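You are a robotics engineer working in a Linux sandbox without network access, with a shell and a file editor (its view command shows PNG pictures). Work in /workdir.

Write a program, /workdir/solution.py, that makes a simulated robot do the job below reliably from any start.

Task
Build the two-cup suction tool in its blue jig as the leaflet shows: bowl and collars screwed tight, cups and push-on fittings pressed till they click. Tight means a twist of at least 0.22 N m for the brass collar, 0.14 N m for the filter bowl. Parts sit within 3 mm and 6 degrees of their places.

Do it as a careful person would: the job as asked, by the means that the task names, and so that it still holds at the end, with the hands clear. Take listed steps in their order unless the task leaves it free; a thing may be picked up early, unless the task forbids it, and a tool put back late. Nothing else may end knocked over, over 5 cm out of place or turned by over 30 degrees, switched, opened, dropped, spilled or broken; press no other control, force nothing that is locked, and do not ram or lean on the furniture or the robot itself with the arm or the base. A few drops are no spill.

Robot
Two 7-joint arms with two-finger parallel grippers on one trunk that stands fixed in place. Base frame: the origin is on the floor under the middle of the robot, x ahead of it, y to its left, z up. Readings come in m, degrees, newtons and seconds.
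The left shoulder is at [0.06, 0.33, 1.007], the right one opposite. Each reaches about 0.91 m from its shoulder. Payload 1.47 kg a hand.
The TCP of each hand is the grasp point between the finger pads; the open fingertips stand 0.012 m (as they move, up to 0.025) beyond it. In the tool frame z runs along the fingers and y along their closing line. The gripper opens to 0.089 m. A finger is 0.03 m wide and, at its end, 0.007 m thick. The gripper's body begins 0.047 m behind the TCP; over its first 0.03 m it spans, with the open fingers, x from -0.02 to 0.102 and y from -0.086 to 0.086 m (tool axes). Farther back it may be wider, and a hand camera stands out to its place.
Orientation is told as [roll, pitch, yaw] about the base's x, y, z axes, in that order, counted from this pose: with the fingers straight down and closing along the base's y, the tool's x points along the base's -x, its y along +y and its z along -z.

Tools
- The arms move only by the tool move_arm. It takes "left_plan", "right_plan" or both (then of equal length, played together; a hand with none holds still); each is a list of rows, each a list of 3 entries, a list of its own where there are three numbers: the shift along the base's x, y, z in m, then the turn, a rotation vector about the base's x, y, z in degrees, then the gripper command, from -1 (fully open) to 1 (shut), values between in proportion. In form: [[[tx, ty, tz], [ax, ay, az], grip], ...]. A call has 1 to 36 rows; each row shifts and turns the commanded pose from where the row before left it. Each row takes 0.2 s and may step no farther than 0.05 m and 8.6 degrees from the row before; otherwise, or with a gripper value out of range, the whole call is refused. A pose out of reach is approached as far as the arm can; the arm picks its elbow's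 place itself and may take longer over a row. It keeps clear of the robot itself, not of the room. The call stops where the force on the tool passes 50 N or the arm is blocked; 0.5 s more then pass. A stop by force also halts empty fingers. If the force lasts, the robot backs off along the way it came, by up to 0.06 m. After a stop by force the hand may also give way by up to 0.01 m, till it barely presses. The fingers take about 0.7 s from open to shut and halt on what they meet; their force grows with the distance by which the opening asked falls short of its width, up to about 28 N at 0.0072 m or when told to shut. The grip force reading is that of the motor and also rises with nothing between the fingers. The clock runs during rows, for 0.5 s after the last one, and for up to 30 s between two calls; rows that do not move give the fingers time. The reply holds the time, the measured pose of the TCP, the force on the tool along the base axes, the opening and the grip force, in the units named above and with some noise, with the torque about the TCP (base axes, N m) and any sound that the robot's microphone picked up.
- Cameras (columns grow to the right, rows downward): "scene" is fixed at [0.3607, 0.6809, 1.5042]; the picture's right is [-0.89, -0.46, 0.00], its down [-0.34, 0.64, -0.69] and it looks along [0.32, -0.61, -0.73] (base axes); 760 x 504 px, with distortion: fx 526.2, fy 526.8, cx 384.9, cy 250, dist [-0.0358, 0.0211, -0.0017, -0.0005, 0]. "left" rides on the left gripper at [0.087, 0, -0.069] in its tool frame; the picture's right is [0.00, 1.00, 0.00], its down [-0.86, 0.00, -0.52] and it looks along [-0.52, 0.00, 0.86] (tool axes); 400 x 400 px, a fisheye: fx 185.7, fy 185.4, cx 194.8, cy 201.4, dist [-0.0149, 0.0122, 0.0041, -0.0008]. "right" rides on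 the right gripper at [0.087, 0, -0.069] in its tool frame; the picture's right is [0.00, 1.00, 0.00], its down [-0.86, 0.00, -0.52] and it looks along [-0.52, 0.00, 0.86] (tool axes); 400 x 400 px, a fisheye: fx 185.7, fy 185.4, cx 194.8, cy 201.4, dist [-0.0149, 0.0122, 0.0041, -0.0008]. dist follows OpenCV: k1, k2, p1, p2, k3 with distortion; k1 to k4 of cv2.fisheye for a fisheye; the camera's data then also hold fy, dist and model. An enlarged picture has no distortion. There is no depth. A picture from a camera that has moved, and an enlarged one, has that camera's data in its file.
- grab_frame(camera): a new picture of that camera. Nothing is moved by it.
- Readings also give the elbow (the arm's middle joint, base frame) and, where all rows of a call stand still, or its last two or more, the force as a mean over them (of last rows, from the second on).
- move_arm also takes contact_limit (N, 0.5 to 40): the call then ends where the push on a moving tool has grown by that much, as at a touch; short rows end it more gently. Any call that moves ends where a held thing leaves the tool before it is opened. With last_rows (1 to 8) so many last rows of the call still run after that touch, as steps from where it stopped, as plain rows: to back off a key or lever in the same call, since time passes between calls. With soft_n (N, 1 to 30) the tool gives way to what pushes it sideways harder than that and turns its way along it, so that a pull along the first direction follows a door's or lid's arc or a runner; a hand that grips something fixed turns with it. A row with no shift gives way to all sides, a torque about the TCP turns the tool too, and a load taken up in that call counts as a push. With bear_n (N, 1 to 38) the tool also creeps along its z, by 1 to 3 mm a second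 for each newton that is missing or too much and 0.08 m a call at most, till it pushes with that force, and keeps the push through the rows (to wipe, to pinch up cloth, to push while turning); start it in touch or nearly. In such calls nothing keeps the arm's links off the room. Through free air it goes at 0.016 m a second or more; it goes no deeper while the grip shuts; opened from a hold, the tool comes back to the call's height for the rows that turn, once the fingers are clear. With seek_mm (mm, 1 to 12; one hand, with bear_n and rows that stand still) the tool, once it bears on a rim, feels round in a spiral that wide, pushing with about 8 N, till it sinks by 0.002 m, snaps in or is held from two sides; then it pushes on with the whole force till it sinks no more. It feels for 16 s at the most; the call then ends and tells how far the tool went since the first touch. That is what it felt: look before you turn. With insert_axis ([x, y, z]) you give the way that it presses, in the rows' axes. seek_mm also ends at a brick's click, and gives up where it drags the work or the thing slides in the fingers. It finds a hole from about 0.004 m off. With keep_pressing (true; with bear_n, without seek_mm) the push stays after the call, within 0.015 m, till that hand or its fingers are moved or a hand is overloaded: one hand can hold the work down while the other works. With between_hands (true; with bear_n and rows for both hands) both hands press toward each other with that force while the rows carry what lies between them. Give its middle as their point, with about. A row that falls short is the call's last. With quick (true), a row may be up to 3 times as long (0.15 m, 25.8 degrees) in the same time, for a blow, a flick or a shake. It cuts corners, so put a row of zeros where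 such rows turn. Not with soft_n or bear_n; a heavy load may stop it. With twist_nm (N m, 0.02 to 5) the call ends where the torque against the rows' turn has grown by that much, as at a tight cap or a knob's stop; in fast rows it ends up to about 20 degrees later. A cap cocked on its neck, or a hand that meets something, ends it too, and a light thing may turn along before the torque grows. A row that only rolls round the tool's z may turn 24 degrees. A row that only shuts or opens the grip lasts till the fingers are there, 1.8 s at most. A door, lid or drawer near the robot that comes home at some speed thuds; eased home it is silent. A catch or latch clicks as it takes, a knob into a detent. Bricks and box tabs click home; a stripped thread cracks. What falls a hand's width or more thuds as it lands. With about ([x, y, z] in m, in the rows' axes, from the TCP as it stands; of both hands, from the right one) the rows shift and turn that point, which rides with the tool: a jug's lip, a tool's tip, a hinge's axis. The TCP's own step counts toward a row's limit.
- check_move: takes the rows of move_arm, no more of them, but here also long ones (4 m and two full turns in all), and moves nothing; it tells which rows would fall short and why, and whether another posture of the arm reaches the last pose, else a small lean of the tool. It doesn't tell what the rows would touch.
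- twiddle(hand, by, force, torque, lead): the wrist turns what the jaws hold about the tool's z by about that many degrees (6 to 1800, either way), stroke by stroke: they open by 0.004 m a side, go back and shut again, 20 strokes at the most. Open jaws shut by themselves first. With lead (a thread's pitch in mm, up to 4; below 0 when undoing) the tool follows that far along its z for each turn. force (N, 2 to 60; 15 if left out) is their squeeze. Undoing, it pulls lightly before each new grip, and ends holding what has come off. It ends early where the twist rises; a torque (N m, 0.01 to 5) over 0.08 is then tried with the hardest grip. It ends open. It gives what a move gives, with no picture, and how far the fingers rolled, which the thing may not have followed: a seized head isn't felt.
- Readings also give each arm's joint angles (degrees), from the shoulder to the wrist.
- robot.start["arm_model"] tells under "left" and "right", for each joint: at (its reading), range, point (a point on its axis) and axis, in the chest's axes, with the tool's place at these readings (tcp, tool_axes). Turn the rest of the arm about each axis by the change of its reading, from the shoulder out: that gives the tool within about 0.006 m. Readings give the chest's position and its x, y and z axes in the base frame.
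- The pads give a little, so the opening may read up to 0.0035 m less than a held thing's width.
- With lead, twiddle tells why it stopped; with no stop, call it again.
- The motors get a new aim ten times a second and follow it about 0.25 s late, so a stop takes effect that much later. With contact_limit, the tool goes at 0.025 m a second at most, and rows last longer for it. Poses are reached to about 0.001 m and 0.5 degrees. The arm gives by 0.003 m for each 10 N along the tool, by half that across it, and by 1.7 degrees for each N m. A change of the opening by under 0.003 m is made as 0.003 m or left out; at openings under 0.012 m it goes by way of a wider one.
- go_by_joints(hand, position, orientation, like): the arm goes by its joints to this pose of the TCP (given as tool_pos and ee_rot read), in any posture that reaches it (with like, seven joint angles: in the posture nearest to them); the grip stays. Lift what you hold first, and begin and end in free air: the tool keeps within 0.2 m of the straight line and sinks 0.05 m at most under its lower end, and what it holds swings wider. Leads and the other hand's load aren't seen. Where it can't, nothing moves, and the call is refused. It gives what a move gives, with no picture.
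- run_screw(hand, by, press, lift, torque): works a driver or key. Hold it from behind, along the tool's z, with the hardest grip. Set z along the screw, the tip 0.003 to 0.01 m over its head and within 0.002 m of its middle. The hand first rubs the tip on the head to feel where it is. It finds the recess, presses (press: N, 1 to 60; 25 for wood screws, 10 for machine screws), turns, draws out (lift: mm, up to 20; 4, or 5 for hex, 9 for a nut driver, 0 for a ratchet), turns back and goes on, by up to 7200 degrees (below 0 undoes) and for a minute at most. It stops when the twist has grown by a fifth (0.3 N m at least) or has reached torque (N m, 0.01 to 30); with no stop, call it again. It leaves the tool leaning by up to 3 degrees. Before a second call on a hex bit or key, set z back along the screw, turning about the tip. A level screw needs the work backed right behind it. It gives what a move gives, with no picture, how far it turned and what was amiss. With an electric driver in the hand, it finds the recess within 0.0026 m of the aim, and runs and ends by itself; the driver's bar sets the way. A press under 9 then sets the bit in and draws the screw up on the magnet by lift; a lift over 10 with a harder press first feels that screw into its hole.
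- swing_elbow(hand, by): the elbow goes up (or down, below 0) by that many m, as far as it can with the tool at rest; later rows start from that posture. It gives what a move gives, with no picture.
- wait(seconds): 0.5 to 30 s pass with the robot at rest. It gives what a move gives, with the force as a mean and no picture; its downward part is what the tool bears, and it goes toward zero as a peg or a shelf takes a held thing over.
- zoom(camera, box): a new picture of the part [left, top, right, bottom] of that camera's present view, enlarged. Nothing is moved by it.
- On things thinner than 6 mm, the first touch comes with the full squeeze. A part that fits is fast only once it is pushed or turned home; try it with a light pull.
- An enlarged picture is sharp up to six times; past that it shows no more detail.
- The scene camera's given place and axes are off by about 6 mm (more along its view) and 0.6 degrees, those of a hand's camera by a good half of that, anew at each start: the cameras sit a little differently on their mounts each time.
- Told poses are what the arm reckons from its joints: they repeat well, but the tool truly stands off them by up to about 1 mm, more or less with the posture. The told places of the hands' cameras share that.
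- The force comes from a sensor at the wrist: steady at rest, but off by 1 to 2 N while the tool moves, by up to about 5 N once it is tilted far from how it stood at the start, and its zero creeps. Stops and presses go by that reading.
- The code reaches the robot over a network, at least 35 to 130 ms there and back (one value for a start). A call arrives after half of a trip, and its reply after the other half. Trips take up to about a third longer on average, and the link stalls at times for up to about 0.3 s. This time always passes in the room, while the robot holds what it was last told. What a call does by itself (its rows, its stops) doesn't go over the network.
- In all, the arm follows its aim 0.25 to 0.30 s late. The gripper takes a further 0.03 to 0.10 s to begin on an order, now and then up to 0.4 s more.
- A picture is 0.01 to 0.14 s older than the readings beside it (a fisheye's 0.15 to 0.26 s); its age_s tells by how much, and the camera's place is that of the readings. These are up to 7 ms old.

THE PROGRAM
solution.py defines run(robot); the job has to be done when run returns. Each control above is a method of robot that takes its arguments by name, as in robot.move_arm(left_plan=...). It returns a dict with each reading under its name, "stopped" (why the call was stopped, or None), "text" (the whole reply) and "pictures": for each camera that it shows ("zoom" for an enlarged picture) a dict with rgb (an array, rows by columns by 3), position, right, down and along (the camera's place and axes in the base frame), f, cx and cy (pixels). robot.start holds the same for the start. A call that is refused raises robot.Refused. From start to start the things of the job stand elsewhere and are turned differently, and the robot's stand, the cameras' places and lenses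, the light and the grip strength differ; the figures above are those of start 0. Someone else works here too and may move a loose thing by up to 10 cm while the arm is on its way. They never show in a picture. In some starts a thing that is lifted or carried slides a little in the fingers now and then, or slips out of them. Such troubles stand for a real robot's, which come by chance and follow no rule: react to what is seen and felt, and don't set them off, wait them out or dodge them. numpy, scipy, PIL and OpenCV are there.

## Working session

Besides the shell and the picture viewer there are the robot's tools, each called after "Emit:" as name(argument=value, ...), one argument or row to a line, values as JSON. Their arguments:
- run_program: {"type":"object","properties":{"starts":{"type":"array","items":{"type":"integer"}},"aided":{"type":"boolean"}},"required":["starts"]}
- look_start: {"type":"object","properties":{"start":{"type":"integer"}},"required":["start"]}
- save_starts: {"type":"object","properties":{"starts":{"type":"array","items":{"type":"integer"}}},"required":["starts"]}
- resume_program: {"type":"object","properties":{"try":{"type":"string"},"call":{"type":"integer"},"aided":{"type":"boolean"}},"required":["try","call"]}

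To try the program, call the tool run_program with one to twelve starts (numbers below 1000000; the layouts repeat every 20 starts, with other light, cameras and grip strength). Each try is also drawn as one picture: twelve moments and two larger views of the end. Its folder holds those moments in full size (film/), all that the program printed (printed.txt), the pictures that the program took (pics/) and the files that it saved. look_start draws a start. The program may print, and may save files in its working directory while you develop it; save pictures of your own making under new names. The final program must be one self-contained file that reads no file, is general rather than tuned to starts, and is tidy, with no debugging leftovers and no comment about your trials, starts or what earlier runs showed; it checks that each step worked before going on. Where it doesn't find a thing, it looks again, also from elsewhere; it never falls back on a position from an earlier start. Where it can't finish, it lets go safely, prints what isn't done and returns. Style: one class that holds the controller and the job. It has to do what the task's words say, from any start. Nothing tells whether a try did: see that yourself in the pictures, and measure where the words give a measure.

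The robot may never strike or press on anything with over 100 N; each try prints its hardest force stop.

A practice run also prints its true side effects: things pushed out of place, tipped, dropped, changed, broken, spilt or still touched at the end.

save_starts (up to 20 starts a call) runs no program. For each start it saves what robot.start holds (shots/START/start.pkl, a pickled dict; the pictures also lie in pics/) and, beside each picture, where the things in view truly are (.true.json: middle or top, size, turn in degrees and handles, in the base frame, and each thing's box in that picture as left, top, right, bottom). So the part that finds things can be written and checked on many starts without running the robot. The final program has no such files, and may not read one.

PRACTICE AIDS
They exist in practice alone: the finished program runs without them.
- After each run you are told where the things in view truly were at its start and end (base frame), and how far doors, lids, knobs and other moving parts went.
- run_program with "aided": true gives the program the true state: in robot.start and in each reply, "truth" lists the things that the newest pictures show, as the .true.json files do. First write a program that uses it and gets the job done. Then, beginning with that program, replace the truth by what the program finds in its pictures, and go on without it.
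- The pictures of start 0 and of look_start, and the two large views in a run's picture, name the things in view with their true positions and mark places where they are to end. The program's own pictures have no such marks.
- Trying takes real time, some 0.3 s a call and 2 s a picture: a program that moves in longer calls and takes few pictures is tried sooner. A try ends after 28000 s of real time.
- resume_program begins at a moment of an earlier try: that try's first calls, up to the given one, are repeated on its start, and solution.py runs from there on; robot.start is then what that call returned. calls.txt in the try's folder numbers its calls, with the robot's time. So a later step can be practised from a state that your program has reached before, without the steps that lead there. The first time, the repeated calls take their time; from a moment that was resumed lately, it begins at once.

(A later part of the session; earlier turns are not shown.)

```bash
cd /workdir/dev/src; cat p7_act.py
```

```text
    # ---- handling: picking up, putting down, fitting, pressing and screwing

    def lower(self, hand, level, pace=0.0015):
        """Lets the tool down to a height or till it touches; tells whether it met nothing."""
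        return self.shift(hand, min(level - self.pose(hand)[2], 0) * UP, pace, contact_limit=5)

    def hover(self, hand, pose, opening):
        """Brings an empty hand above a pose, its fingers at an opening."""
        narrower = opening < self.width(hand)
        if narrower:
            self.grip(hand, opening)
        self.travel(hand, raised(pose, HOVER, self.way_out(pose)))
        self.arms[hand].way = self.way_out(pose)
        if not narrower:
            self.grip(hand, opening)

    def rise(self, hand, height=HOVER):
        """Lifts a hand the way it came; an empty one goes on when the fingers only leave what they touched."""
        goal = raised(self.pose(hand), height, self.arms[hand].way)
        while not self.line(hand, goal, 0.02):
            if self.arms[hand].load is not None or "left the tool" not in self.now["stopped"]:
                raise RuntimeError(f"the {hand} hand was stopped as it rose: {self.now['stopped']}")

    def bear_down(self, hand, most, enough):
        """Presses straight down, a little harder each time, up to a force or till it is enough.

        The arm's give would take the tool outward; it is kept over its spot as by a soft spring.
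        The robot lets off after a call that leaves it far behind its aim, so the end is one long push.
        """
        start = self.tool(hand)[0]
        aim, inward = start, unit((self.arms[hand].shoulder - start) * (1, 1, 0))
        while not enough() and self.felt(hand)[0, 2] < most and aim[2] > start[2] - 0.05:
            place, force = self.tool(hand)[0], self.felt(hand)[0]
            nudge = (0.7 * (start - place) + force / 3000) * (1, 1, 0) + 0.002 * (0.2 * inward - UP)
            if place[2] - aim[2] > 0.027:
                nudge = (aim - place) * (most / max(force[2], most / 2) - 1)
            if not self.shift(hand, nudge, 0.003):
                return
            aim = aim + nudge
            self.note("bear", (self.tool(hand)[0] - start) / MM, self.felt(hand)[0])
        self.shift(hand, self.tool(hand)[0] - aim, 0.01)

    def holding(self, hand):
        arm = self.arms[hand]
        return self.width(hand) > arm.opening + 0.0015 and self.now[hand + "_finger_force"] > 4

    def check_grip(self, hand):
        if not self.holding(hand):
            raise RuntimeError(f"the {self.arms[hand].load.kind} has left the fingers")

    def clasp(self, hand, kind, width, slack=0.0):
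        """Shuts the fingers on a part, and checks that they hold something of its width, or less by a slack."""
        self.grip(hand, width - slack - KINDS[kind].squeeze)
        if not self.holding(hand) or not -0.004 - slack < self.width(hand) + KINDS[kind].give - width < 0.004:
            self.grip(hand, width + 0.012)
            raise RuntimeError(f"the fingers did not close on the {kind}")

    def look_again(self, move):
        """Looks at a part from above; tells by how much it has turned, or None if it no longer lies as planned."""
        part, planned = move.part, copy(move.part)
        self.hover(move.hand, move.pose, move.opening)
        if not self.on_bench(part):
            return 0.0
        part.weight = 0.0
        self.take_in(self.zoom(move.hand, self.square(middle(part), 0.06)))
        if not any(part is other for other in self.loose) or part.kind != planned.kind:
            return None
        if np.abs(part.axes[2]) @ np.abs(planned.axes[2]) < 0.9 or upright(part) != upright(planned):
            return None
        if KINDS[part.kind].round and abs(part.axes[2, 2]) > 0.5:
            return 0.0
        axis = np.abs(planned.axes.T @ attitude(move.pose)[:, 1]).argmax()
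        twist = wrap(2 * (heading(part.axes[:, axis]) - heading(planned.axes[:, axis]))) / 2
        return twist if abs(twist) < 15 else None

    def on_bench(self, part):
        """Whether a loose part rests on the table, not on the jig."""
        return middle(part)[2] - lift_of(part.kind, part.axes[2]) < self.table.z + 0.005

    def pick(self, move):
        """Lifts a part; tells whether it still lay as planned."""
        hand, part, twist = move.hand, move.part, self.look_again(move)
        if twist is None:
            return False
        grasp = pinch(part, move.pose[3] + twist, move.pose[4], move.tipping, move.offset)
        flipped = not KINDS[part.kind].either_way and abs(grasp.normal[2] - move.normal[2]) > 0.5
        if flipped or not np.isfinite(self.crowding(grasp.pose, move.opening, [part])):
            return False
        others = [other for other in self.loose if other is not part]
        self.line(hand, raised(grasp.pose, 0.05, self.arms[hand].way))
        self.line(hand, grasp.pose, 0.005, contact_limit=6)
        if self.pose(hand)[2] > grasp.pose[2] + 0.003:
            self.rise(hand)
            raise RuntimeError(f"the fingers met something on their way down to the {part.kind}")
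        self.loose = others
        self.clasp(hand, part.kind, grasp.width, grasp.width - slimmest(part.kind) if move.skew else 0)
        self.arms[hand].load, self.arms[hand].move, move.normal = in_hand(part, *self.tool(hand)), move, grasp.normal
        self.rise(hand, LIFT if self.on_bench(part) else HOVER)
        return True

    def shove(self, move):
        """Pushes a part along with the shut fingers; tells whether it lay as planned and has moved."""
        hand, part, before = move.hand, move.part, middle(move.part)
        twist = self.look_again(move)
        pose, end = (raised(pose, 1, middle(part) - before) for pose in (move.pose, move.end))
        if twist is None or not np.isfinite(self.crowding(pose, move.opening, [part])):
            return False
        self.line(hand, raised(pose, 0.04, self.arms[hand].way))
        if self.line(hand, pose, 0.005, contact_limit=5):
            self.line(hand, end, 0.004, contact_limit=10)
            self.shift(hand, -min((self.pose(hand) - pose)[:3] @ unit(move.way), GAP) * unit(move.way))
        self.rise(hand)
        part.weight = 0.0
        self.look_at(before + move.way)
        return all(np.linalg.norm(middle(other) - before) > 0.01 for other in self.loose)

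    def round_load(self, hand):
        """Points round the held part, with room for it to have slid."""
        return np.vstack([skin(s, 0.02) for s in solids_of(in_room(self.arms[hand].load, *self.tool(hand)), margin=0.01)])

    def check_load(self, hand, view):
        """Measures in a picture how the part sits in the fingers; tells whether it has slid far."""
        arm = self.arms[hand]
        self.check_grip(hand)
        body, axes = in_room(arm.load, *view.tool), view.tool[1]
        pivot = middle(body)

        def where(edge, change):
            return pixels(view, moved(edge.points, change, pivot, axes))

        edge = self.edges(view, solids_of(body, "look"))
        blunt = Record(view=view, normals=edge.normals * view.f * MM / np.linalg.norm(pivot - view.position) / 3)
        scores = self.contrast(blunt, pixels(view, edge.points + (SLIDES[:, :3] * MM @ axes.T)[:, None])).mean(1)
        sizes = np.linalg.norm(SLIDES, axis=1)
        best = (scores * (1 - sizes / 200)).argmax()
        self.note("slide", SLIDES[best], scores[best] / scores[sizes < 4.1].max())
        if scores[best] > 1.24 * scores[sizes < 4.1].max():
            arm.load = in_hand(shifted(body, SLIDES[best], pivot, axes), *view.tool)
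            return True
        start = self.search(edge, where, np.array([(x, y, 0, 0, 0, 0) for x, y in product(range(-4, 5), (-1, 0, 1))]))
        change, share = self.fit([edge], where, [3, 1.5, 0.3, 0, 1, 0], start, (3, 2, 2, 1.5))
        self.note("load", body.kind, change, share)
        trust = 1 if share > 0.55 and np.linalg.norm(change) > 2.5 else 0.4 * (share > 0.45)
        arm.load = in_hand(shifted(body, trust * change, pivot, axes), *view.tool)
        return False

    def check_bar(self, view):
        """Measures in a picture where the bar is as its hand sees it."""
        load, parts = self.arms[view.hand].load, self.mounted()
        solids = solids_of(self.jig, "look") + [s for part in parts for s in solids_of(part, "look")]
        others = placed(STAND, self.jig.position, self.jig.axes)
        others += [] if load is None else solids_of(in_room(load, *view.tool), margin=0.001)

        def where(edge, change):
            return pixels(view, moved(edge.points, change, self.jig.position))

        edge = self.edges(view, solids, others)
        starts = [self.search(edge, where, np.pad(grid(span, 0.8, 2), ((0, 0), (0, 4)))) for span in (0, 1.6, 4, 8)]
        change, share = max((self.fit([edge], where, [3, 3, 0.2, 0, 0, 0], start, (3, 2, 2, 1.5))
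                             for start in np.unique(starts, axis=0)), key=lambda fitted: fitted[1])
        self.note("bar", len(edge.points), change, share)
        if share > 0.5:
            self.jig = self.arms[view.hand].jig = shifted(self.jig, change * (1, 1, 0, 0, 0, 0), self.jig.position)

    def put_down(self, move):
        """Sets the held part on the table."""
        hand, arm, normal, yaw = move.hand, self.arms[move.hand], move.normal, move.goal.pose[3]
        point = np.append(middle(move.goal.result)[:2], self.table.z)
        self.travel(hand, raised(setting(arm.load, normal, point, [yaw])[0], LIFT))
        self.check_load(hand, self.zoom(hand, self.round_load(hand)))
        pose = setting(arm.load, normal, point, [yaw])[0]
        if self.line(hand, raised(pose, 0.004), 0.003, contact_limit=5):
            self.lower(hand, pose[2] - 0.01, 0.001)
        self.check_grip(hand)
        short = self.pose(hand)[2] - pose[2]
        if short > 0.018:
            self.rise(hand)
            raise RuntimeError(f"something is in the way where the {arm.load.kind} is to be put down")
        part = in_room(arm.load, *self.tool(hand))
        part.position, part.weight, part.urgency = part.position - short * UP, 0.0, 0
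        self.let_go(hand, 0.014)
        self.loose.append(part)
        self.rise(hand)

    def let_go(self, hand, spare):
        arm = self.arms[hand]
        self.grip(hand, (self.width(hand) if arm.load is None else arm.move.width) + spare)
        arm.load = None

    def sight(self, hand, site, above):
        """Looks at the held part and at its pin, from a pose just short of the pin."""
        load, axes = self.arms[hand].load, attitude(above)
        pin = drum(7, (-6, 0))
        pin.centre += self.on_bar(site, site.entry if site.kind != "bowl" else 0.009).position
        before = [up * UP + far * turn([0, 0, angle]) @ (-1, 0, 0)
                  for up, angle, far in product((0, 0.02), (0, 30, -30), (0.075, 0.055))]
        backed = [0.01 * UP - far * axes[:, 2] for far in (0.03, 0.045, 0.06, 0.08)] + [0.06 * UP]
        for step in before + backed:
            pose, eye = above + np.append(step, (0, 0)), above[:3] + step + axes @ CAMERA_AT
            solids = solids_of(in_room(load, pose[:3], axes), margin=0.002) + placed(hand_solids(self.width(hand))[5:], pose[:3], axes)
            seen = not hidden(skin(pin, 0.007), eye, solids).any() and unit(pin.centre - eye) @ axes @ CAMERA_AXES[:, 2] > 0.7
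            if (seen or step is backed[-1]) and self.clearance(pose[None], self.outline(hand))[0] > 0.008:
                if self.travel(hand, pose, must=False):
                    break
        else:
            raise RuntimeError(f"the {hand} arm cannot bring the {site.kind} over its place")
        self.note("sight", step)
        if self.check_load(hand, self.zoom(hand, self.round_load(hand))):
            raise RuntimeError(f"the {site.kind} has slid in the fingers")
        self.check_bar(self.zoom(hand, np.vstack([self.square(pin.centre, 0.025), self.square(pin.centre - 0.02 * UP, 0.025)])))

    def aim(self, hand, point):
        """Brings the middle of the held part over a point, at its present height."""
        for _ in range(3):
            miss = (point - middle(in_room(self.arms[hand].load, *self.tool(hand)))) * (1, 1, 0)
            if np.linalg.norm(miss) < 0.0002:
                break
            self.shift(hand, miss)

    def sink(self, hand, level, entry):
        """Lowers a held part over a pin, with a gentle push where it catches; tells how much is left."""
        stages = ((entry - 0.004, 0.0012), (level + 0.003, 0.005), (level - 0.002, 0.0012))
        while True:
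            free = all(self.lower(hand, stop, pace) for stop, pace in stages if stop < self.pose(hand)[2])
            caught = self.pose(hand)[2]
            self.note("sink", free, (caught - level) / MM, self.felt(hand)[0])
            if free or caught < level + 0.001:
                break
            self.bear_down(hand, 10, lambda: self.pose(hand)[2] < max(caught - 0.003, level))
            if self.pose(hand)[2] > caught - 0.002:
                break
        return self.pose(hand)[2] - level

    def fit_on(self, move, site):
        """Lets the held part down on its pin and leaves it there."""
        hand, arm, yaw = move.hand, self.arms[move.hand], move.goal.pose[3]
        depth = site.entry - site.rest
        clear, top = depth + 0.007, depth

        def goal():
            return setting(arm.load, move.normal, self.on_bar(site, site.rest).position, [yaw])[0]

        self.sight(hand, site, raised(goal(), clear))
        self.travel(hand, raised(goal(), clear))
        self.tare(hand)
        self.clicked = False
        for offset in PECKS:
            self.aim(hand, self.on_bar(site, 0).position + offset)
            left = self.sink(hand, goal()[2] + move.goal.drop, goal()[2] + depth)
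            self.check_grip(hand)
            top = max(top, left + move.goal.drop)
            if left < max(top - site.bite - move.goal.drop, 0.0017):
                break
            self.shift(hand, (goal()[2] + top + 0.003 - self.pose(hand)[2]) * UP, 0.005)
        else:
            raise RuntimeError(f"the {site.kind} does not go over its pin")
        self.let_go(hand, 0.012)
        site.foot = site.rest
        self.rise(hand, max(HOVER, clear + 0.006))
        if not (site.click and self.clicked):
            self.inspect(hand, site)

    def come_down(self, hand, site, pose, opening):
        """Brings the open fingers over a mounted part, corrected by a look at it; tells the new pose."""
        before = self.on_bar(site, site.foot)
        self.hover(hand, pose, opening)
        self.check_bar(self.zoom(hand, self.square(middle(before), 0.04)))
        pose = pose + np.append(self.on_bar(site, site.foot).position - before.position, (0, 0))
        self.line(hand, raised(pose, 0.03))
        self.tare(hand)
        return pose

    def press(self, site):
        """Presses a part down with the fingertips: a push fit till it clicks, another part gently."""
        push = self.push(site)
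        if push is None:
            raise RuntimeError(f"no hand can press the {site.kind}")
        hand, pose = push.hand, self.come_down(push.hand, site, push.pose, site.tips)
        level = pose[2] + site.rest - site.foot
        self.line(hand, raised(pose, 0.004), 0.005, contact_limit=5)
        self.sink(hand, level, pose[2])
        if site.click:
            self.bear_down(hand, 43, lambda: self.clicked or self.pose(hand)[2] < level - 0.012)
        self.rise(hand)
        if site.click and not self.clicked:
            raise RuntimeError(f"the {site.kind} did not click")
        site.foot = site.seat
        if not site.click:
            self.inspect(hand, site)

    def screw(self, site):
        """Turns a threaded part down, stroke by stroke, till it takes the twist.

        It turns fast under the robot's guard, and in small steps once that has felt a twist.
        """
        stroke = self.stroke(site)
        if stroke is None:
            raise RuntimeError(f"no hand can turn the {site.kind}")
        hand, width, first, last = stroke.hand, stroke.grasp.width, stroke.poses[0, 3], stroke.poses[-1, 3]
        self.come_down(hand, site, raised(stroke.poses[0], site.foot - site.rest), width + 0.012)
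        axis, lead = self.on_bar(site, 0).position, (site.rest - site.seat) / site.run
        idle, twists, wary = [], [], 0

        def twist():
            force, torque = self.felt(hand)
            return torque[2] + np.cross(self.tool(hand)[0] - axis, force)[2]

        def tight():
            return len(twists) > 2 and np.mean(twists[-3:]) > site.twist

        for _ in range(int((site.run + 540) / (first - last)) + 2):
            yaws = np.linspace(self.pose(hand)[3], first, int(abs(first - self.pose(hand)[3]) / 8) + 2)[1:]
            poses = setting(stroke.grasp.held, UP, axis + site.foot * UP, yaws)
            if not (self.move(hand, poses) if idle else self.line(hand, poses[-1], 0.005, contact_limit=6)):
                raise RuntimeError(f"the fingers met something beside the {site.kind}")
            idle = idle[-5:] + [twist()]
            self.clasp(hand, site.kind, width)
            seating = -0.0005 * UP
            while self.pose(hand)[3] > last + 2.5 and not tight():
                yaw, give = self.pose(hand)[3], self.felt(hand)[0] * (1, 1, 0) / 9000
                axis += give
                pace = 2 if wary else 4 if site.foot < site.seat + 150 * lead else 8
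                count = 1 if wary else int(np.ceil(min(yaw - last, 140) / pace))
                pace = min(pace, (yaw - last) / count)
                rows = [((give + seating) / count - pace * lead * UP, -pace * UP)] * count
                about = ((axis - self.tool(hand)[0]) * (1, 1, 0)).tolist()
                free = self.play(hand, rows, about=about, **({} if wary else {"twist_nm": 0.13}))
                self.arms[hand].yaw, seating = yaw - count * pace / 2, 0 * UP
                site.foot = max(site.foot - (yaw - self.pose(hand)[3]) * lead, site.seat)
                twists = twists + [twist() - np.mean(idle)] if wary else []
                wary = 6 if not free or np.mean(twists[-3:] or 0) > 0.06 else max(wary - 1, 0)
                self.note("turn", self.pose(hand)[3], (site.foot - site.seat) / lead, twist() - np.mean(idle), self.felt(hand)[0], free)
            self.grip(hand, width + 0.012)
            idle.append(twist())
            if tight():
                break
        self.rise(hand)
        if not tight():
            raise RuntimeError(f"the {site.kind} does not come tight")
        early, site.foot = site.foot > site.seat + 0.002, site.seat
        if early:
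            self.inspect(hand, site)

    def measure(self, view, site):
        """The share of a mounted part's edges that a picture shows, and the height of its foot there."""
        others = solids_of(self.jig, "look") + [s for other in self.mounted([site]) for s in solids_of(other, "look")]
        spread, found = [0.7, 0.7, 2, 0, 0, 2 * (not KINDS[site.kind].round)], [(0.0, site.foot)]

        def where(edge, change):
            return pixels(view, moved(edge.points, change, middle(part)))

        for level in np.arange(site.foot, site.entry + 0.003, 0.002):
            part = self.on_bar(site, level)
            edge = self.edges(view, solids_of(part, "look"), others)
            if len(edge.points) > 30:
                change, share = self.fit([edge], where, spread, reaches=(4, 3, 2, 1.5))
                found.append((share - 0.04 * np.linalg.norm(change[:2]) - 0.15 * (level > site.foot), level + change[2] * MM))
        return max(found)

    def examine(self, hand, site, stances):
        """The best share of a mounted part's edges that looks from some sides show, and the height of its foot."""
        part, looks = self.on_bar(site, site.foot), [(0.0, site.foot)]
        corners = np.vstack([self.square(part.position, 0.035), self.square(part.position + 0.04 * UP, 0.03)])
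        for bearings in stances:
            if bearings is None or self.look_aslant(hand, middle(part), bearings):
                view = self.zoom(hand, corners)
                if bearings:
                    self.check_bar(view)
                looks.append(self.measure(view, site))
                share, level = looks[-1]
                self.note("inspect", site.kind, share, (level - site.foot) / MM)
                if share > 0.53 and level < site.foot + 0.003:
                    return share, site.foot
        share, level = max(looks)
        return share, level if level > site.foot + 0.003 else site.foot

    def inspect(self, hand, site):
        """Looks whether a part sits on its pin as low as it should; in doubt, also from other sides."""
        part, (share, level) = self.on_bar(site, site.foot), self.examine(hand, site, (None, *FLANKS))
        if share > 0.42:
            site.foot = level
        elif site.foot >= site.rest:
            site.foot, self.last_seen = None, part.position
            if site.entry - site.rest < 0.04:
                part.weight, part.urgency = 0.0, 1
                self.loose.append(part)
            raise RuntimeError(f"the {site.kind} does not sit well on its pin")
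```

```bash
cd /workdir/dev/src; cat p8_job.py; cat x_log.py x_run.py x_chaos.py x_res.py
```

```text
    # ---- the job

    def get_bearings(self):
        """Finds the jig, the leaflet and the table's edge, and how both hand cameras sit."""
        for hand in HANDS * 2:
            with suppress(self.robot.Refused):
                self.park(hand)
        stances = (("left", 0.70, 0.06), ("right", 0.70, 0.0), ("left", 0.62, 0.28), ("right", 0.62, -0.2))
        for hand, x, y in stances:
            point = np.array([x, y, self.table.z])
            if self.look_down(hand, point, 0.46):
                overview = self.zoom(hand, self.square(point, 0.42))
                self.jig = self.jig or self.find_jig(overview)
                self.leaflet = self.jig and self.find_leaflet(overview)
                if self.leaflet:
                    break
        if self.jig is None:
            raise RuntimeError("the jig is not to be seen")
        self.table.front = self.find_front(overview)
        self.table.sides = self.jig.position[1] + np.array([-0.71, 0.71])
        for hand in sorted(HANDS, key=lambda hand: hand != overview.hand):
            self.calibrate(hand)
            if hand == overview.hand:
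                self.table.front = self.find_front(self.corrected(overview, self.arms[hand].eye))
                self.leaflet = self.find_leaflet(overview) or self.leaflet
            list(self.survey(hand))

    def nearest_first(self, point):
        """The empty hands, the one nearer to a point first."""
        hands = [hand for hand in HANDS if self.arms[hand].load is None]
        return sorted(hands, key=lambda hand: np.linalg.norm(point - self.arms[hand].shoulder))

    def look_at(self, point, hands=None, bearings=(150, 180, 210)):
        """Takes in the table round a point from above, with the nearer hand if it can; tells the view."""
        point = np.append(point[:2], self.table.z)
        for hand in hands or self.nearest_first(point):
            if self.look_down(hand, point, 0.36, bearings):
                view = self.zoom(hand, self.square(point, 0.17))
                self.take_in(view)
                return view
        return None

    def survey(self, hand, offset=0.0, bearings=(150, 180, 210)):
        """Takes in a hand's half of the table, view by view."""
        side = 1 if hand == "left" else -1
        for x, y in ((0.09, 0.13), (0.09, 0.42), (-0.14, 0.42), (-0.14, 0.14)):
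            yield self.look_at(self.jig.position + (x, side * (y + offset), 0), [hand], bearings)

    def round_jig(self):
        """Takes in both halves of the jig, and the table beside them, from several sides."""
        for along, bearings in product((0.08, -0.08), ((20, 35), (325, 340), *FLANKS)):
            point = self.jig.position + self.jig.axes @ (0, along, -0.04)
            hand = self.nearest_first(point)[0]
            if self.look_aslant(hand, point, bearings):
                view = self.zoom(hand, self.square(point, 0.11))
                self.take_in(view)
                yield view

    def choose(self, sites):
        """A loose part for one of a step's open sites, and that site."""
        wanted = [site for site in sites if site.foot is None]
        parts = sorted((part for part in self.loose if part.kind == wanted[0].kind), key=lambda part: -part.weight)
        parts = sorted(parts[:len(wanted)], key=lambda part: -(part.position @ self.jig.axes[:, 1]))
        if len(parts) == len(wanted):
            pairs = list(zip(parts, wanted))
        else:
            pairs = list(product(parts, wanted))
        return sorted(pairs, key=lambda pair: np.linalg.norm(pair[0].position - self.on_bar(pair[1], 0).position))

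    def missing(self):
        """The kinds of which fewer parts are known than there are."""
        known = [body.kind for body in self.loose + self.mounted()]
        return [kind for kind, count in COUNTS.items() if known.count(kind) < count]

    def check_pins(self, kind):
        """Looks whether a part has dropped onto the pin that it is due on."""
        for site in next(sites for sites in self.steps if not all(site.done for site in sites)):
            if site.kind == kind and site.foot is None and kind in self.missing():
                site.foot, share, level = site.rest, 0.0, None
                with suppress(RuntimeError, self.robot.Refused):
                    share, level = self.examine(self.nearest_first(self.on_bar(site, 0).position)[0], site, FLANKS)
                site.foot = level if share > 0.55 else None

    def hunting_views(self, kind):
        """Looks round where a part was last seen, at the pins, all over the table and round the jig."""
        near, self.last_seen = self.last_seen, None
        if near is not None:
            yield self.look_at(near)
            yield self.check_pins(kind)
        for hand in HANDS:
            yield from self.survey(hand)
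        if near is None:
            yield self.check_pins(kind)
        yield from self.round_jig()
        for (offset, bearings), hand in product(((-0.12, (60, 90, 270, 300)), (0.08, (30, 330))), HANDS):
            yield from self.survey(hand, offset, bearings)

    def hunt(self, kind):
        """Looks for a part till it is found; tells whether it was."""
        sightings = []
        for view in self.hunting_views(kind):
            if view and kind in self.missing():
                self.search_jig(view, kind, sightings)
            if kind not in self.missing():
                return True
        self.sought.add(kind)
        return False

    def advance(self, sites):
        """Does the next thing that a step of the leaflet needs."""
        for site in sites:
            if site.foot is not None and not site.done:
                if site.twist:
                    self.screw(site)
                elif site.click and self.clicked:
                    site.foot = site.seat
                elif site.click or site.foot > site.seat:
                    self.press(site)
                site.done, self.clicked = site.foot == site.seat, False
                return
        for kind in COUNTS:
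            if kind in self.missing() and kind not in self.sought and self.hunt(kind):
                return
        self.look_ahead()
        for part in [part for part in self.loose if part.urgency]:
            site = next((site for later in self.steps for site in later if site.kind == part.kind and not site.done), None)
            move = site and self.relocation(part, site)
            part.urgency = part.urgency - 1 if move else 0
            if move:
                return self.transfer(move, site)
        pairs = self.choose(sites)
        for part, site in pairs:
            move = self.next_move(part, site)
            if move:
                return self.transfer(move, site)
        if pairs:
            self.look_at(pairs[0][0].position)
            raise RuntimeError(f"no hand can take the {sites[0].kind}")
        if not self.hunt(sites[0].kind):
            raise RuntimeError(f"no loose {sites[0].kind} is to be seen")

    def transfer(self, move, site):
        """Takes or shoves a part to another spot on the table, or takes it to its site."""
        self.last_seen = middle(move.part)
        self.note("move", move.hand, move.part.kind, move.pose, move.way if hasattr(move, "way") else move.goal.pose, move.cost)
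        if not (self.shove(move) if hasattr(move, "way") else self.pick(move)):
            self.shunned.append((move.hand, move.pose))
        elif hasattr(move, "way"):
            return
        elif hasattr(move.goal, "result"):
            self.put_down(move)
        else:
            self.fit_on(move, site)

    def free_hands(self, site):
        """Backs the hands off after a trouble, and puts down what they still hold."""
        for hand, arm in self.arms.items():
            if arm.parked:
                continue
            if arm.load is not None and not self.holding(hand):
                arm.load, self.last_seen = None, self.tool(hand)[0]
            if arm.load is None and self.holding(hand):
                self.let_go(hand, 0.02)
            for _ in range(3):
                if self.clearance(self.pose(hand)[None], self.outline(hand))[0] < 0.012:
                    self.rise(hand, 0.05)
            if arm.load is not None:
                arm.move.held, arm.move.cost = arm.load, 0.0
                if self.staging_move([arm.move], site) is None:
                    raise RuntimeError(f"there is no place to put the {arm.load.kind} down")
                self.put_down(arm.move)

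    def recover(self, sites):
        """Gets ready to try again in another way, with a new look at a part that is half mounted."""
        self.shunned += [self.errand] if self.errand else []
        self.free_hands(sites[0])
        for site in sites:
            if site.foot is not None and not site.done:
                self.inspect(self.errand[0], site)

    def carry_out(self, sites):
        """Works at a step of the leaflet till it is done, through troubles."""
        troubles, troubled, self.shunned = 0, False, []
        for _ in range(45):
            try:
                if troubled:
                    self.recover(sites)
                troubled = False
                self.advance(sites)
            except (RuntimeError, self.robot.Refused) as trouble:
                self.note("TROUBLE", trouble)
                troubles, troubled = troubles + 1, True
                if troubles > 7:
                    raise
            if all(site.done for site in sites):
                return
        raise RuntimeError(f"the {sites[0].kind} keeps getting away")

    def withdraw(self):
        """Puts down what the hands may hold and brings them clear, as far as that can be done."""
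        for action in [lambda: self.free_hands(self.steps[0][0])] * 2 + [lambda hand=hand: self.park(hand) for hand in HANDS]:
            try:
                action()
            except (RuntimeError, self.robot.Refused) as trouble:
                print(f"While withdrawing: {trouble}.")

    def build(self):
        """Does the whole job, and tells what is left undone."""
        try:
            if self.jig is None:
                self.get_bearings()
            for sites in self.steps:
                if not all(site.done for site in sites):
                    self.carry_out(sites)
        except (RuntimeError, self.robot.Refused) as trouble:
            print(f"Giving up: {trouble}.")
        self.withdraw()
        undone = [site.kind for sites in self.steps for site in sites if not site.done]
        print(f"Not done: {', '.join(undone)}." if undone else "The suction tool is built.")


import pickle, traceback, time as _time
np.set_printoptions(precision=3, suppress=True, linewidth=200)
NAMES={'guide bush':'bush','stem spring':'spring','stem sleeve':'sleeve','filter element':'filter','brass collar':'collar','bellows cup':'cup','filter bowl':'bowl','vacuum sensor':'sensor','vacuum ejector':'ejector','bronze silencer':'silencer'}
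class Logged(Builder):
    def __init__(self, robot):
        self.log = []; self.truth = robot.start.get('truth'); self.notes = open('notes.txt', 'w'); self.states = {}
        outer = self
        class Proxy:
            start = robot.start; Refused = robot.Refused
            def __getattr__(s, name):
                def f(**k):
                    r = getattr(robot, name)(**k)
                    if r.get('pictures'): outer.truth = r.get('truth')
                    outer.calls += 1
                    if r.get('stopped') and not any(w in r['stopped'] for w in ('torque grew', 'push', 'force on the tool changed')): outer.note('STOP', r['stopped'][:150])
                    h = [l for l in r['text'].splitlines() if 'heard' in l]
                    if h: outer.note('HEARD', h)
                    return r
                return f
        self.calls = 0
        super().__init__(Proxy())
    def note(self, *a):
        print(self.calls, round(self.now['time']), *[round(x, 3) if isinstance(x, float) else x for x in a], file=self.notes, flush=True)
    def state(self):
        return pickle.dumps({k: getattr(self, k, None) for k in ('arms', 'table', 'jig', 'leaflet', 'loose', 'steps', 'last_seen', 'clicked', 'sought', 'errand', 'shunned')})
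    def view(self, hand, picture):
        pic = dict(picture); pic['rgb'] = cv2.imencode('.png', pic['rgb'])[1]
        tag = [f.name for f in traceback.extract_stack() if f.name not in ('view', 'zoom')][-1]
        lens = {h: self.arms[h].lens for h in HANDS}
        for h in HANDS: self.arms[h].lens = lens[h] and {k: v for k, v in lens[h].items() if k in ('f', 'cx', 'cy')}
        self.log.append(dict(tag=tag, hand=hand, pic=pic, tool=self.tool(hand), width=self.width(hand), truth=self.truth,
                             q=self.now[hand + '_joint angles'], call=self.calls, state=self.state(), time=self.now['time']))
        return super().view(hand, picture)
    def take_in(self, view):
        super().take_in(view)
        T = [t for t in self.truth or [] if t['name'] in NAMES]
        for p in self.loose:
            if p.weight and T and getattr(p, 'told', None) is not p.position:
                p.told = p.position
                t = min(T, key=lambda t: np.linalg.norm(middle(p) - t['centre'])); e = (middle(p) - t['centre']) / MM
                if np.linalg.norm(e) > 3.5 or NAMES[t['name']] != p.kind: self.note('MISFIND', len(self.log) - 1, p.kind, t['name'], e, p.quality, p.weight)
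    def check_bar(self, view):
        super().check_bar(view)
        T = [t for t in self.truth or [] if t['name'] == 'tool bar']
        if T: self.note('barerr', ((self.jig.position - T[0]['centre']) / MM)[:2].round(1))
    def check_load(self, hand, view):
        p = in_room(self.arms[hand].load, *view.tool)
        super().check_load(hand, view)
        T = [t for t in self.truth or [] if NAMES.get(t['name']) == p.kind]
        if T:
            t = min(T, key=lambda t: np.linalg.norm(middle(p) - t['centre'])); e = (t['centre'] - middle(p)) / MM @ view.tool[1]
            tilt = t['tilt'] - np.degrees(np.arccos(np.clip(p.axes[2, 2], -1, 1)))
            self.note('SLID' if np.linalg.norm(e) > 2.5 or abs(tilt) > 3 else 'inhand', len(self.log) - 1, e.round(1), round(tilt))
    def screw(self, site):
        super().screw(site); self.note('screwed', site.kind, [(t['centre'], t['tilt']) for t in self.truth or [] if NAMES.get(t['name']) == site.kind])
    def advance(self, sites):
        self.states[self.calls] = self.state(); self.note('advance', sites[0].kind, len(self.loose))
        return super().advance(sites)
    def hunt(self, kind):
        self.note('HUNT', kind, self.last_seen); r = None
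        try: r = super().hunt(kind); return r
        finally: self.note('HUNTED', r, [(t['centre'], t['tilt']) for t in self.truth or [] if NAMES.get(t['name']) == kind])
    def save(self):
        pickle.dump(self.log, open('log.pkl', 'wb')); pickle.dump(self.states, open('states.pkl', 'wb'))

def run(robot):
    finish(Logged(robot))

class Chaos(Logged):
    def move(self, hand, poses, settle=1, **limits):
        arm = self.arms[hand]
        if not hasattr(self, 'rng'): self.rng = np.random.default_rng(int(self.now['left_tool_pos'][0] * 1e4 + self.now['right_tool_pos'][1] * 1e6) % 100000)
        if arm.load is None or settle != 2 or len(poses) < 8 or self.rng.random() > 0.15:
            return super().move(hand, poses, settle, **limits)
        k = int(self.rng.integers(1, min(len(poses), 34)))
        rows = self.rows(hand, poses)[:k + 2]; shut, wide = 1 - 2 * arm.opening / OPEN, max(1 - 2 * (arm.move.width + 0.012) / OPEN, -1)
        arm.parked = False
        self.call('move_arm', **{hand + '_plan': [[s.tolist(), t.tolist(), float(shut if i < k else wide)] for i, (s, t) in enumerate(rows)]})
        arm.yaw = poses[len(rows) - 1, 3]
        self.grip(hand, arm.opening); self.call('wait', seconds=1.5)
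        self.robot.grab_frame(camera='scene')
        T = [t for t in self.truth if NAMES.get(t['name']) == arm.load.kind]
        t = min(T, key=lambda t: np.linalg.norm((t['centre'] - poses[k, :3])[:2]) + 10 * (t['centre'][2] > 0.8)) if T else None
        self.note('CHAOS', arm.load.kind, 'from', (poses[k, :3] - self.jig.position + (0, 0, 0.066)), 'to', t and ((t['centre'] - self.jig.position + (0, 0, 0.066)), t['tilt']))
        self.now['stopped'] = 'chaos'
        return False

def run(robot):
    finish(Chaos(robot))

def resumed(robot, run, call):
    s = int(run.split('start')[1])
    start = dict(robot.start)
    start.setdefault('arm_model', pickle.load(open(f'/workdir/shots/{s % 20}/start.pkl', 'rb'))['arm_model'])
    class R:
        Refused = robot.Refused
        def __getattr__(self, n): return getattr(robot, n)
    r = R(); r.start = start
    b = Logged(r); b.calls = call
    states = pickle.load(open(f'/workdir/runs/{run}/states.pkl', 'rb'))
    vars(b).update(pickle.loads(states[max(k for k in states if k <= call)]))
    for a in b.arms.values(): a.jig = getattr(a, 'jig', None)
    return b

def finish(b):
    try: b.build()
    except Exception as e:
        b.note(traceback.format_exc()); print('FAILED', b.calls, repr(e)[:150])
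    b.save()
```

```bash
cd /workdir/dev/src; sed -n 82,226p p0b_kinds.py; sed -n 1,80p p1_motion.py
```

```text
STEEP_TILTS = range(-40, 65, 5)
FLANKS = ((100, 120, 140), (220, 240, 260))
SKEWS = (0, -15, 15, -30, 30, 45)
BY_CORNER = (1, 1)
OFFSETS = [*product((0, -0.007, 0.007), (0, 0.55, 1)), BY_CORNER]
TIPPING_TILTS = (45, 55, 60, -45, -35, -30)
PECKS = [np.zeros(3)] + [far * turn([0, 0, angle])[0] for far, count in ((0.0018, 6), (0.0036, 9))
                         for angle in np.arange(count) * 360 / count]
SLIDES = np.array([(x, 0, z, 0, 0, 0) for x, z in product(range(-20, 21), range(-4, 21)) if z <= 4 or x >= -2])
HOVER = 0.07
LIFT = 0.022
GAP = 0.004
PAD = 0.0155
BENCH = 0.64
BAR_TOP = 0.066
PLATE_TOP = 0.008
HUES = np.array([[1 / 3, 1 / 3, 1 / 3], [1, 0, -1], [-0.5, 1, -0.5]]).T

# Each paint's brightness, red against blue and green against both, as logarithms of its ratio
# to the table's colour: their middles, then their spreads.
PAINTS = {
    "table": ((-0.04, 0.00, 0.00), (0.13, 0.022, 0.013)),
    "black": ((-0.8, 0.00, -0.01), (0.3, 0.03, 0.017)),
    "dark": ((-0.72, -0.02, -0.02), (0.25, 0.035, 0.02)),
    "steel": ((0.15, -0.01, -0.01), (0.4, 0.03, 0.016)),
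    "clear": ((0.00, -0.08, 0.02), (0.18, 0.033, 0.015)),
    "white": ((0.25, 0.055, 0.008), (0.28, 0.025, 0.012)),
    "cream": ((0.00, 0.29, 0.075), (0.35, 0.06, 0.02)),
    "brass": ((0.00, 0.68, 0.16), (0.45, 0.17, 0.04)),
    "orange": ((-0.46, 0.82, 0.06), (0.16, 0.15, 0.035)),
    "yellow": ((-0.18, 1.28, 0.45), (0.22, 0.3, 0.13)),
    "red": ((-0.57, 0.82, -0.36), (0.25, 0.17, 0.08)),
    "green": ((-0.52, -0.18, 0.47), (0.3, 0.09, 0.15)),
    "blue": ((-0.25, -0.70, 0.00), (0.3, 0.17, 0.045)),
}


def middle(body):
    return body.position + body.axes[:, 2] * KINDS[body.kind].height / 2


def solids_of(body, which="hull", margin=0.0):
    return placed(getattr(KINDS[body.kind], which), body.position, body.axes, margin)


def resting(kind, axes, point):
    """A part that rests in a given attitude with its middle above a point."""
    position = point + lift_of(kind, axes[2]) * UP - axes[:, 2] * KINDS[kind].height / 2
    return Record(kind=kind, position=position, axes=axes)


def postures(kind):
    """The attitudes in which a part can rest on the table, grouped by the face that is down."""
    known = KINDS[kind]
    ends = [np.eye(3)] if known.either_way else [np.eye(3), turn([180, 0, 0])]
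    sides = [turn([90, 0, 0])] if known.round else [turn([90, 0, 0]), turn([0, 90, 0])]
    half, whole = ([turn([0, 0, yaw]) for yaw in range(0, span, 15)] for span in (180, 360))
    return ([[spin @ end for spin in (half[:1] if known.round else half)] for end in ends]
            + [[spin @ side for spin in (half if known.either_way else whole)] for side in sides])


def lift_of(kind, normal):
    """The height of a resting part's middle, when a direction in its own axes points up."""
    known = KINDS[kind]
    return np.abs(normal) @ [*known.girth, known.height] / 2


def slimmest(kind):
    return min(*KINDS[kind].girth, KINDS[kind].height)


def upright(body):
    return body.axes[2, 2] > 0.9 or (KINDS[body.kind].either_way and body.axes[2, 2] < -0.9)


def in_hand(body, position, axes):
    """A body in the axes of a tool whose fingers have centred it."""
    held = Record(kind=body.kind, position=(body.position - position) @ axes, axes=axes.T @ body.axes)
    held.position[1] -= middle(held)[1]
    return held


def in_room(held, position, axes):
    return Record(kind=held.kind, position=position + axes @ held.position, axes=axes @ held.axes)


def setting(held, normal, points, yaws):
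    """The poses at which a held part rests on points, a direction in its own axes pointing up."""
    up = held.axes @ normal
    poses = np.zeros((len(yaws), 5))
    poses[:, 3], poses[:, 4] = yaws, np.degrees(np.arctan2(up[0], -up[2]))
    poses[:, :3] = points + lift_of(held.kind, normal) * UP - attitude(poses) @ middle(held)
    return poses


def touching(point, tips, yaws, tilts):
    """The poses at which the fingertips, so far apart, bear from above on a point."""
    poses = np.array([(0, 0, 0, yaw, tilt) for yaw in yaws for tilt in tilts], float).reshape(-1, 5)
    edge = np.outer(-np.sign(poses[:, 4]), (PAD, 0, 0)) + (0, 0, fingertip(tips))
    poses[:, :3] = point - (attitude(poses) @ edge[..., None])[..., 0]
    return poses


def behind(points, way, yaw, tilt, share):
    """The pose at which the shut fingers stand ready to shove a part's points, down to a share of its height."""
    low, high, across = points[:, 2].min(), points[:, 2].max(), np.cross(UP, way)
    fingers = hand_points(0) @ attitude(np.array([0, 0, 0, yaw, tilt])).T
    level = low + share * (high - low) - fingers[:, 2].min()
    fingers = fingers[fingers[:, 2] + level < high + 0.003]
    lead = fingers[fingers @ way > (fingers @ way).max() - 0.002].mean(0)
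    place = way * ((points @ way).min() - (fingers @ way).max() - GAP) + across * ((points.mean(0) - lead) @ across)
    return np.array([*place[:2], level, yaw, tilt])


def pinch(body, yaw, tilt, tipping=False, offset=(0, 0)):
    """How the hand takes a resting part from a side: to carry it as it is, or to tip it over.

    The pads reach as far over the part as keeps them off its support, before and after. Where
    there is no room for that, they stand off (so far ahead, and a share of the way up to the
    shallowest grip) or hold it by their corners.
    """
    block = solids_of(body)[0]
    pose, side = np.array([0, 0, 0, yaw, tilt], float), np.sign(tilt) or 1
    ahead, across, _ = attitude(pose * (1, 1, 1, 1, 0)).T
    standing = block.round and abs(body.axes[2, 2]) > 0.5
    length, width = (2 * (block.half[0] if standing else np.abs(way @ block.axes) @ block.half) for way in (ahead, across))
    if abs(across @ body.axes[:, 2]) > 0.5:
        block.centre = middle(body)
        width += (KINDS[body.kind].height - 2 * block.half[2]) * abs(across @ body.axes[:, 2])
    height = 2 * np.abs(block.axes[2]) @ block.half
    sine, cosine, tip = abs(np.sin(np.radians(tilt))), np.cos(np.radians(tilt)), fingertip(width)
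    if tipping:
        forward, low = length / 2 - max(0.0025, length - 0.036) - PAD * cosine, max(0.0015, height - 0.034)
    else:
        forward = PAD * (cosine - 1 + abs(tilt) / 45)
        low = max(0.002, height - 0.02) if standing or not block.round else 0.002
    highest = height / 2 - 0.004 if block.round and not standing else height - 0.007
    forward, low = forward + offset[0], low + offset[1] * (highest - low)
    if offset == BY_CORNER:
        forward, low = PAD * cosine - 0.003, max(height - 0.009, 0.002)
    pose[:3] = block.centre + side * (forward - tip * sine) * ahead + (low - height / 2 + PAD * sine + tip * cosine) * UP
    return Record(pose=pose, width=width, tipping=tipping, offset=offset, held=in_hand(body, pose[:3], attitude(pose)),
                  normal=(-side * ahead if tipping else UP) @ body.axes)




class Builder:
    """Drives both arms and their cameras through the job."""

    def __init__(self, robot):
        self.robot = robot
        self.now = robot.start
        self.clicked = False
        self.last_seen = None
        self.errand = None
        self.shunned = []
        self.arms = {hand: self.describe_arm(hand) for hand in HANDS}
        self.table = Record(z=0.74, front=0.3, sides=(-0.54, 0.8))
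        self.jig = None
        self.leaflet = None
        self.loose = []
        self.sought = set()
        self.steps = leaflet_steps()

    # ---- arms: readings and plain moves

    def describe_arm(self, hand):
        model, chest = self.robot.start["arm_model"][hand], np.array(self.now["chest position"])
        axes = np.array(model["axis"], float)
        points = np.array(model["point"]) + chest
        side = np.sign(points[0, 1])
        return Record(zero=np.radians(model["at"]), limits=np.radians(model["range"]).T,
                      points=points, axes=axes / np.linalg.norm(axes, axis=1)[:, None],
                      tcp=np.array(model["tcp"]) + chest, tool=np.array(model["tool_axes"]).T,
                      shoulder=points[0], rest=np.array([0.36, side * 0.39, 1.08, 180, 0]),
                      parked=False, yaw=180.0, way=UP, opening=OPEN, load=None, move=None, lens=None,
                      eye=np.zeros(6), jig=None, tare=np.zeros((2, 3)))

    def call(self, control, **arguments):
        reply = getattr(self.robot, control)(**arguments)
        if "left_tool_pos" in reply:
            self.now = reply
            self.clicked |= bool(re.search("heard:.*(snap|click)", reply["text"]))
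        return reply

    def tool(self, hand):
        """The measured position and axes of the tool."""
        axes = Rotation.from_euler("xyz", self.now[hand + "_ee_rot"], degrees=True).as_matrix()
        return np.array(self.now[hand + "_tool_pos"]), axes * (-1, 1, -1)

    def pose(self, hand):
        """The measured pose, its yaw counted on from the last one asked for."""
        position, axes = self.tool(hand)
        yaw = self.arms[hand].yaw + wrap(heading(axes[:, 1]) - 90 - self.arms[hand].yaw)
        return np.array([*position, yaw, np.degrees(np.arctan2(axes[2, 0], -axes[2, 2]))])

    def joints(self, hand):
        return np.radians(self.now[hand + "_joint angles"])

    def width(self, hand):
        return self.now[hand + "_width"]

    def tare(self, hand):
        """Takes what the wrist of the resting hand reads as nothing."""
        self.arms[hand].tare = np.zeros((2, 3))
        self.arms[hand].tare = self.felt(hand, 0.5) @ self.tool(hand)[1]

    def felt(self, hand, seconds=0.0):
        """Force and torque on the tool, after a wait."""
        if seconds:
            self.call("wait", seconds=seconds)
        return np.array([self.now[hand + "_force"], self.now[hand + "_moment"]]) - self.arms[hand].tare @ self.tool(hand)[1].T

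    def play(self, hand, rows, **limits):
        """Plays rows of a shift and a turn; tells whether all of them ran."""
        command = 1 - 2 * self.arms[hand].opening / OPEN
        rows = [[[float(v) for v in shift], [float(v) for v in spin], float(command)]
                for shift, spin in rows]
        self.arms[hand].parked = False
        for first in range(0, len(rows), 36):
            if self.call("move_arm", **{hand + "_plan": rows[first:first + 36]}, **limits)["stopped"]:
                return False
        return True
```

```bash
cd /workdir; awk '$1>=1085' runs/048_start83/notes.txt | cut -c1-220; sed -n 1095,1135p runs/048_start83/calls.txt | cut -c1-260
```

```text
1085 1975 sight [-0.075  0.     0.   ]
1086 1975 slide [-3  0  4  0  0  0] 1.0151507
1086 1975 load cup [0.084 0.82  0.209 0.    0.839 0.   ] 0.342
1086 1975 inhand 188 [ 0.6 -0.2  0.3] 0
1087 1975 bar 357 [ 0.007  0.417 -0.023  0.     0.     0.   ] 0.919
1087 1975 barerr [ 0.4 -1.3]
1093 1985 sink True -0.296 [0.    0.3   2.099]
1096 1987 inspect cup 0.853 1.154
1096 1987 advance cup 1
1100 1991 bar 779 [ 0.014 -0.371  0.7    0.     0.     0.   ] 0.869
1100 1991 barerr [ 0.4 -1.6]
1104 1997 sink False 1.323 [-0.098 -0.1    1.098]
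1105 1998 bear [-0.4 -0.2  0. ] [0.804 0.101 2.396]
1106 1999 bear [ 0.   0.  -0.1] [-0.396 -0.598  5.093]
1107 2000 bear [ 0.   0.  -0.1] [-0.495  0.502  6.992]
1108 2000 bear [-0.1  0.  -0.2] [0.306 0.003 9.09 ]
1109 2001 bear [-0.1 -0.2 -0.2] [ 0.107  0.403 11.088]
1111 2003 bear [-0.3 -0.3  0.1] [1.004 0.101 2.894]
1112 2004 bear [ 0.  -0.1  0. ] [-0.396 -0.698  4.993]
1113 2005 bear [0. 0. 0.] [-0.395 -0.398  7.292]
1114 2005 bear [ 0.  -0.2 -0.1] [0.606 0.703 9.19 ]
1115 2006 bear [ 0.  -0.2 -0.1] [ 0.007 -0.297 11.588]
1116 2007 bear [ 0.1  0.  -0.2] [-0.793 -0.797 13.688]
1117 2008 bear [ 0.   0.1 -0.3] [ 0.208 -0.196 15.986]
1118 2009 bear [-0.1 -0.1 -0.4] [ 0.909  0.605 17.583]
1119 2010 bear [ 0.1 -0.2 -0.4] [-1.291 -0.295 20.482]
1120 2011 bear [-0.2  0.2 -0.2] [-1.29  -1.196 22.684]
1121 2012 bear [-0.3  0.1 -0.2] [-0.389 -0.295 24.382]
1122 2012 bear [-0.3  0.1 -0.3] [-1.288 -0.795 26.481]
1123 2013 bear [-0.2 -0.3 -0.5] [-0.287  0.406 27.978]
1124 2014 bear [-0.1 -0.4 -0.7] [-0.487 -0.394 29.378]
1125 2014 STOP stopped in row 5 (right hand): the arm was blocked; the commanded pose is now the measured one
1125 2014 HEARD ['heard: snap']
1126 2017 STOP stopped in row 4 (right hand): the held thing left the tool; the commanded pose is now the measured one
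1127 2019 advance cup 1
1127 2019 move left cup [  0.709   0.389   0.766 165.      0.   ] [  0.631   0.213   0.911 165.      0.   ] 0.001
1140 2044 sight [-0.075  0.     0.   ]
1141 2044 slide [-2  0  2  0  0  0] 1.0
1141 2044 load cup [ 0.101 -0.649 -0.132  0.     0.214  0.   ] 0.41
1141 2044 inhand 193 [-0.7 -0.2 -0.4] 0
1142 2044 bar 332 [-0.631 -6.836  0.081  0.     0.     0.   ] 0.807
1142 2044 barerr [-0.5  2. ]
1150 2055 sink False 8.0 [-0.5 -0.   0.6]
1151 2055 bear [-1.3 -0.3 -2.4] [-0.  -0.3  0.4]
1152 2056 bear [-0.3 -0.1 -3. ] [-0.9 -0.5  1. ]
1153 2057 bear [-0.4 -0.2 -5.7] [-0.  -0.3  0.2]
1155 2059 sink True -0.5 [-1.602  0.803  3.598]
1158 2062 inspect cup 0.691 1.896
1158 2062 advance cup 0
1162 2065 bar 904 [0.124 0.781 0.457 0.    0.    0.   ] 0.554
1162 2065 barerr [-0.4  2.8]
1166 2072 sink False 2.458 [0.008 0.3   1.296]
1167 2072 bear [-0.7  0.3 -0.1] [-0.095 -0.199  3.096]
1168 2073 bear [ 0.2  0.2 -0.1] [-0.896  0.303  5.694]
1169 2074 bear [ 0.1 -0.1 -0.1] [-1.196 -0.1    8.099]
1170 2075 bear [ 0.  -0.2 -0.3] [-0.101  0.101 10.099]
1172 2076 bear [ 0.  -0.1  0. ] [ 0.206 -0.503  3.101]
1173 2077 bear [ 0.1 -0.3 -0.2] [-0.597  0.399  5.601]
1174 2078 bear [ 0.3 -0.3 -0.3] [-0.796  0.1    8.099]
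1175 2079 bear [ 0.1 -0.1 -0.5] [ 0.099 -0.399 10.199]
1176 2080 bear [-0.5  0.  -0.8] [ 0.896 -0.398 12.299]
1177 2080 bear [-0.2 -0.2 -1.1] [-1.003  0.602 15.099]
1178 2081 bear [-0.2 -0.2 -1.2] [ 0.094  0.202 16.399]
1179 2082 bear [-0.3 -0.1 -1.3] [-0.507 -0.697 18.899]
1180 2083 bear [-0.3 -0.5 -1.4] [-1.907 -0.397 21.799]
1181 2084 bear [-0.4 -0.6 -1.5] [-1.711  0.299 24.206]
1182 2085 bear [-0.4 -0.6 -1.6] [-2.213 -0.401 26.406]
1183 2085 HEARD ['heard: snap']
1183 2086 bear [-1.  -0.8 -2.2] [-0.613 -1.398 27.502]
1184 2086 STOP stopped in row 3 (left hand): the held thing left the tool; the commanded pose is now the measured one
1095 1987.3 s move_arm
1096 1987.4 s zoom
1097 1988.7 s move_arm
1098 1988.8 s check_move
1099 1990.6 s move_arm
1100 1990.7 s zoom
1101 1992.1 s move_arm
1102 1993.2 s wait
1103 1995.2 s move_arm
1104 1997.3 s move_arm
1105 1998.1 s move_arm
1106 1998.9 s move_arm
1107 1999.7 s move_arm
1108 2000.5 s move_arm
1109 2001.4 s move_arm
1110 2002.2 s move_arm
1111 2003.0 s move_arm
1112 2003.8 s move_arm
1113 2004.6 s move_arm
1114 2005.4 s move_arm
1115 2006.3 s move_arm
1116 2007.1 s move_arm
1117 2007.9 s move_arm
1118 2008.7 s move_arm
1119 2009.5 s move_arm
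1120 2010.9 s move_arm
1121 2011.7 s move_arm
1122 2012.5 s move_arm
1123 2013.4 s move_arm
1124 2014.2 s move_arm
1125 2016.9 s move_arm
1126 2018.3 s move_arm
1127 2019.3 s move_arm
1128 2019.5 s check_move
1129 2023.7 s move_arm
1130 2025.1 s go_by_joints
1131 2025.2 s check_move
1132 2029.8 s move_arm
1133 2030.8 s move_arm
1134 2030.9 s zoom
1135 2032.6 s move_arm
```

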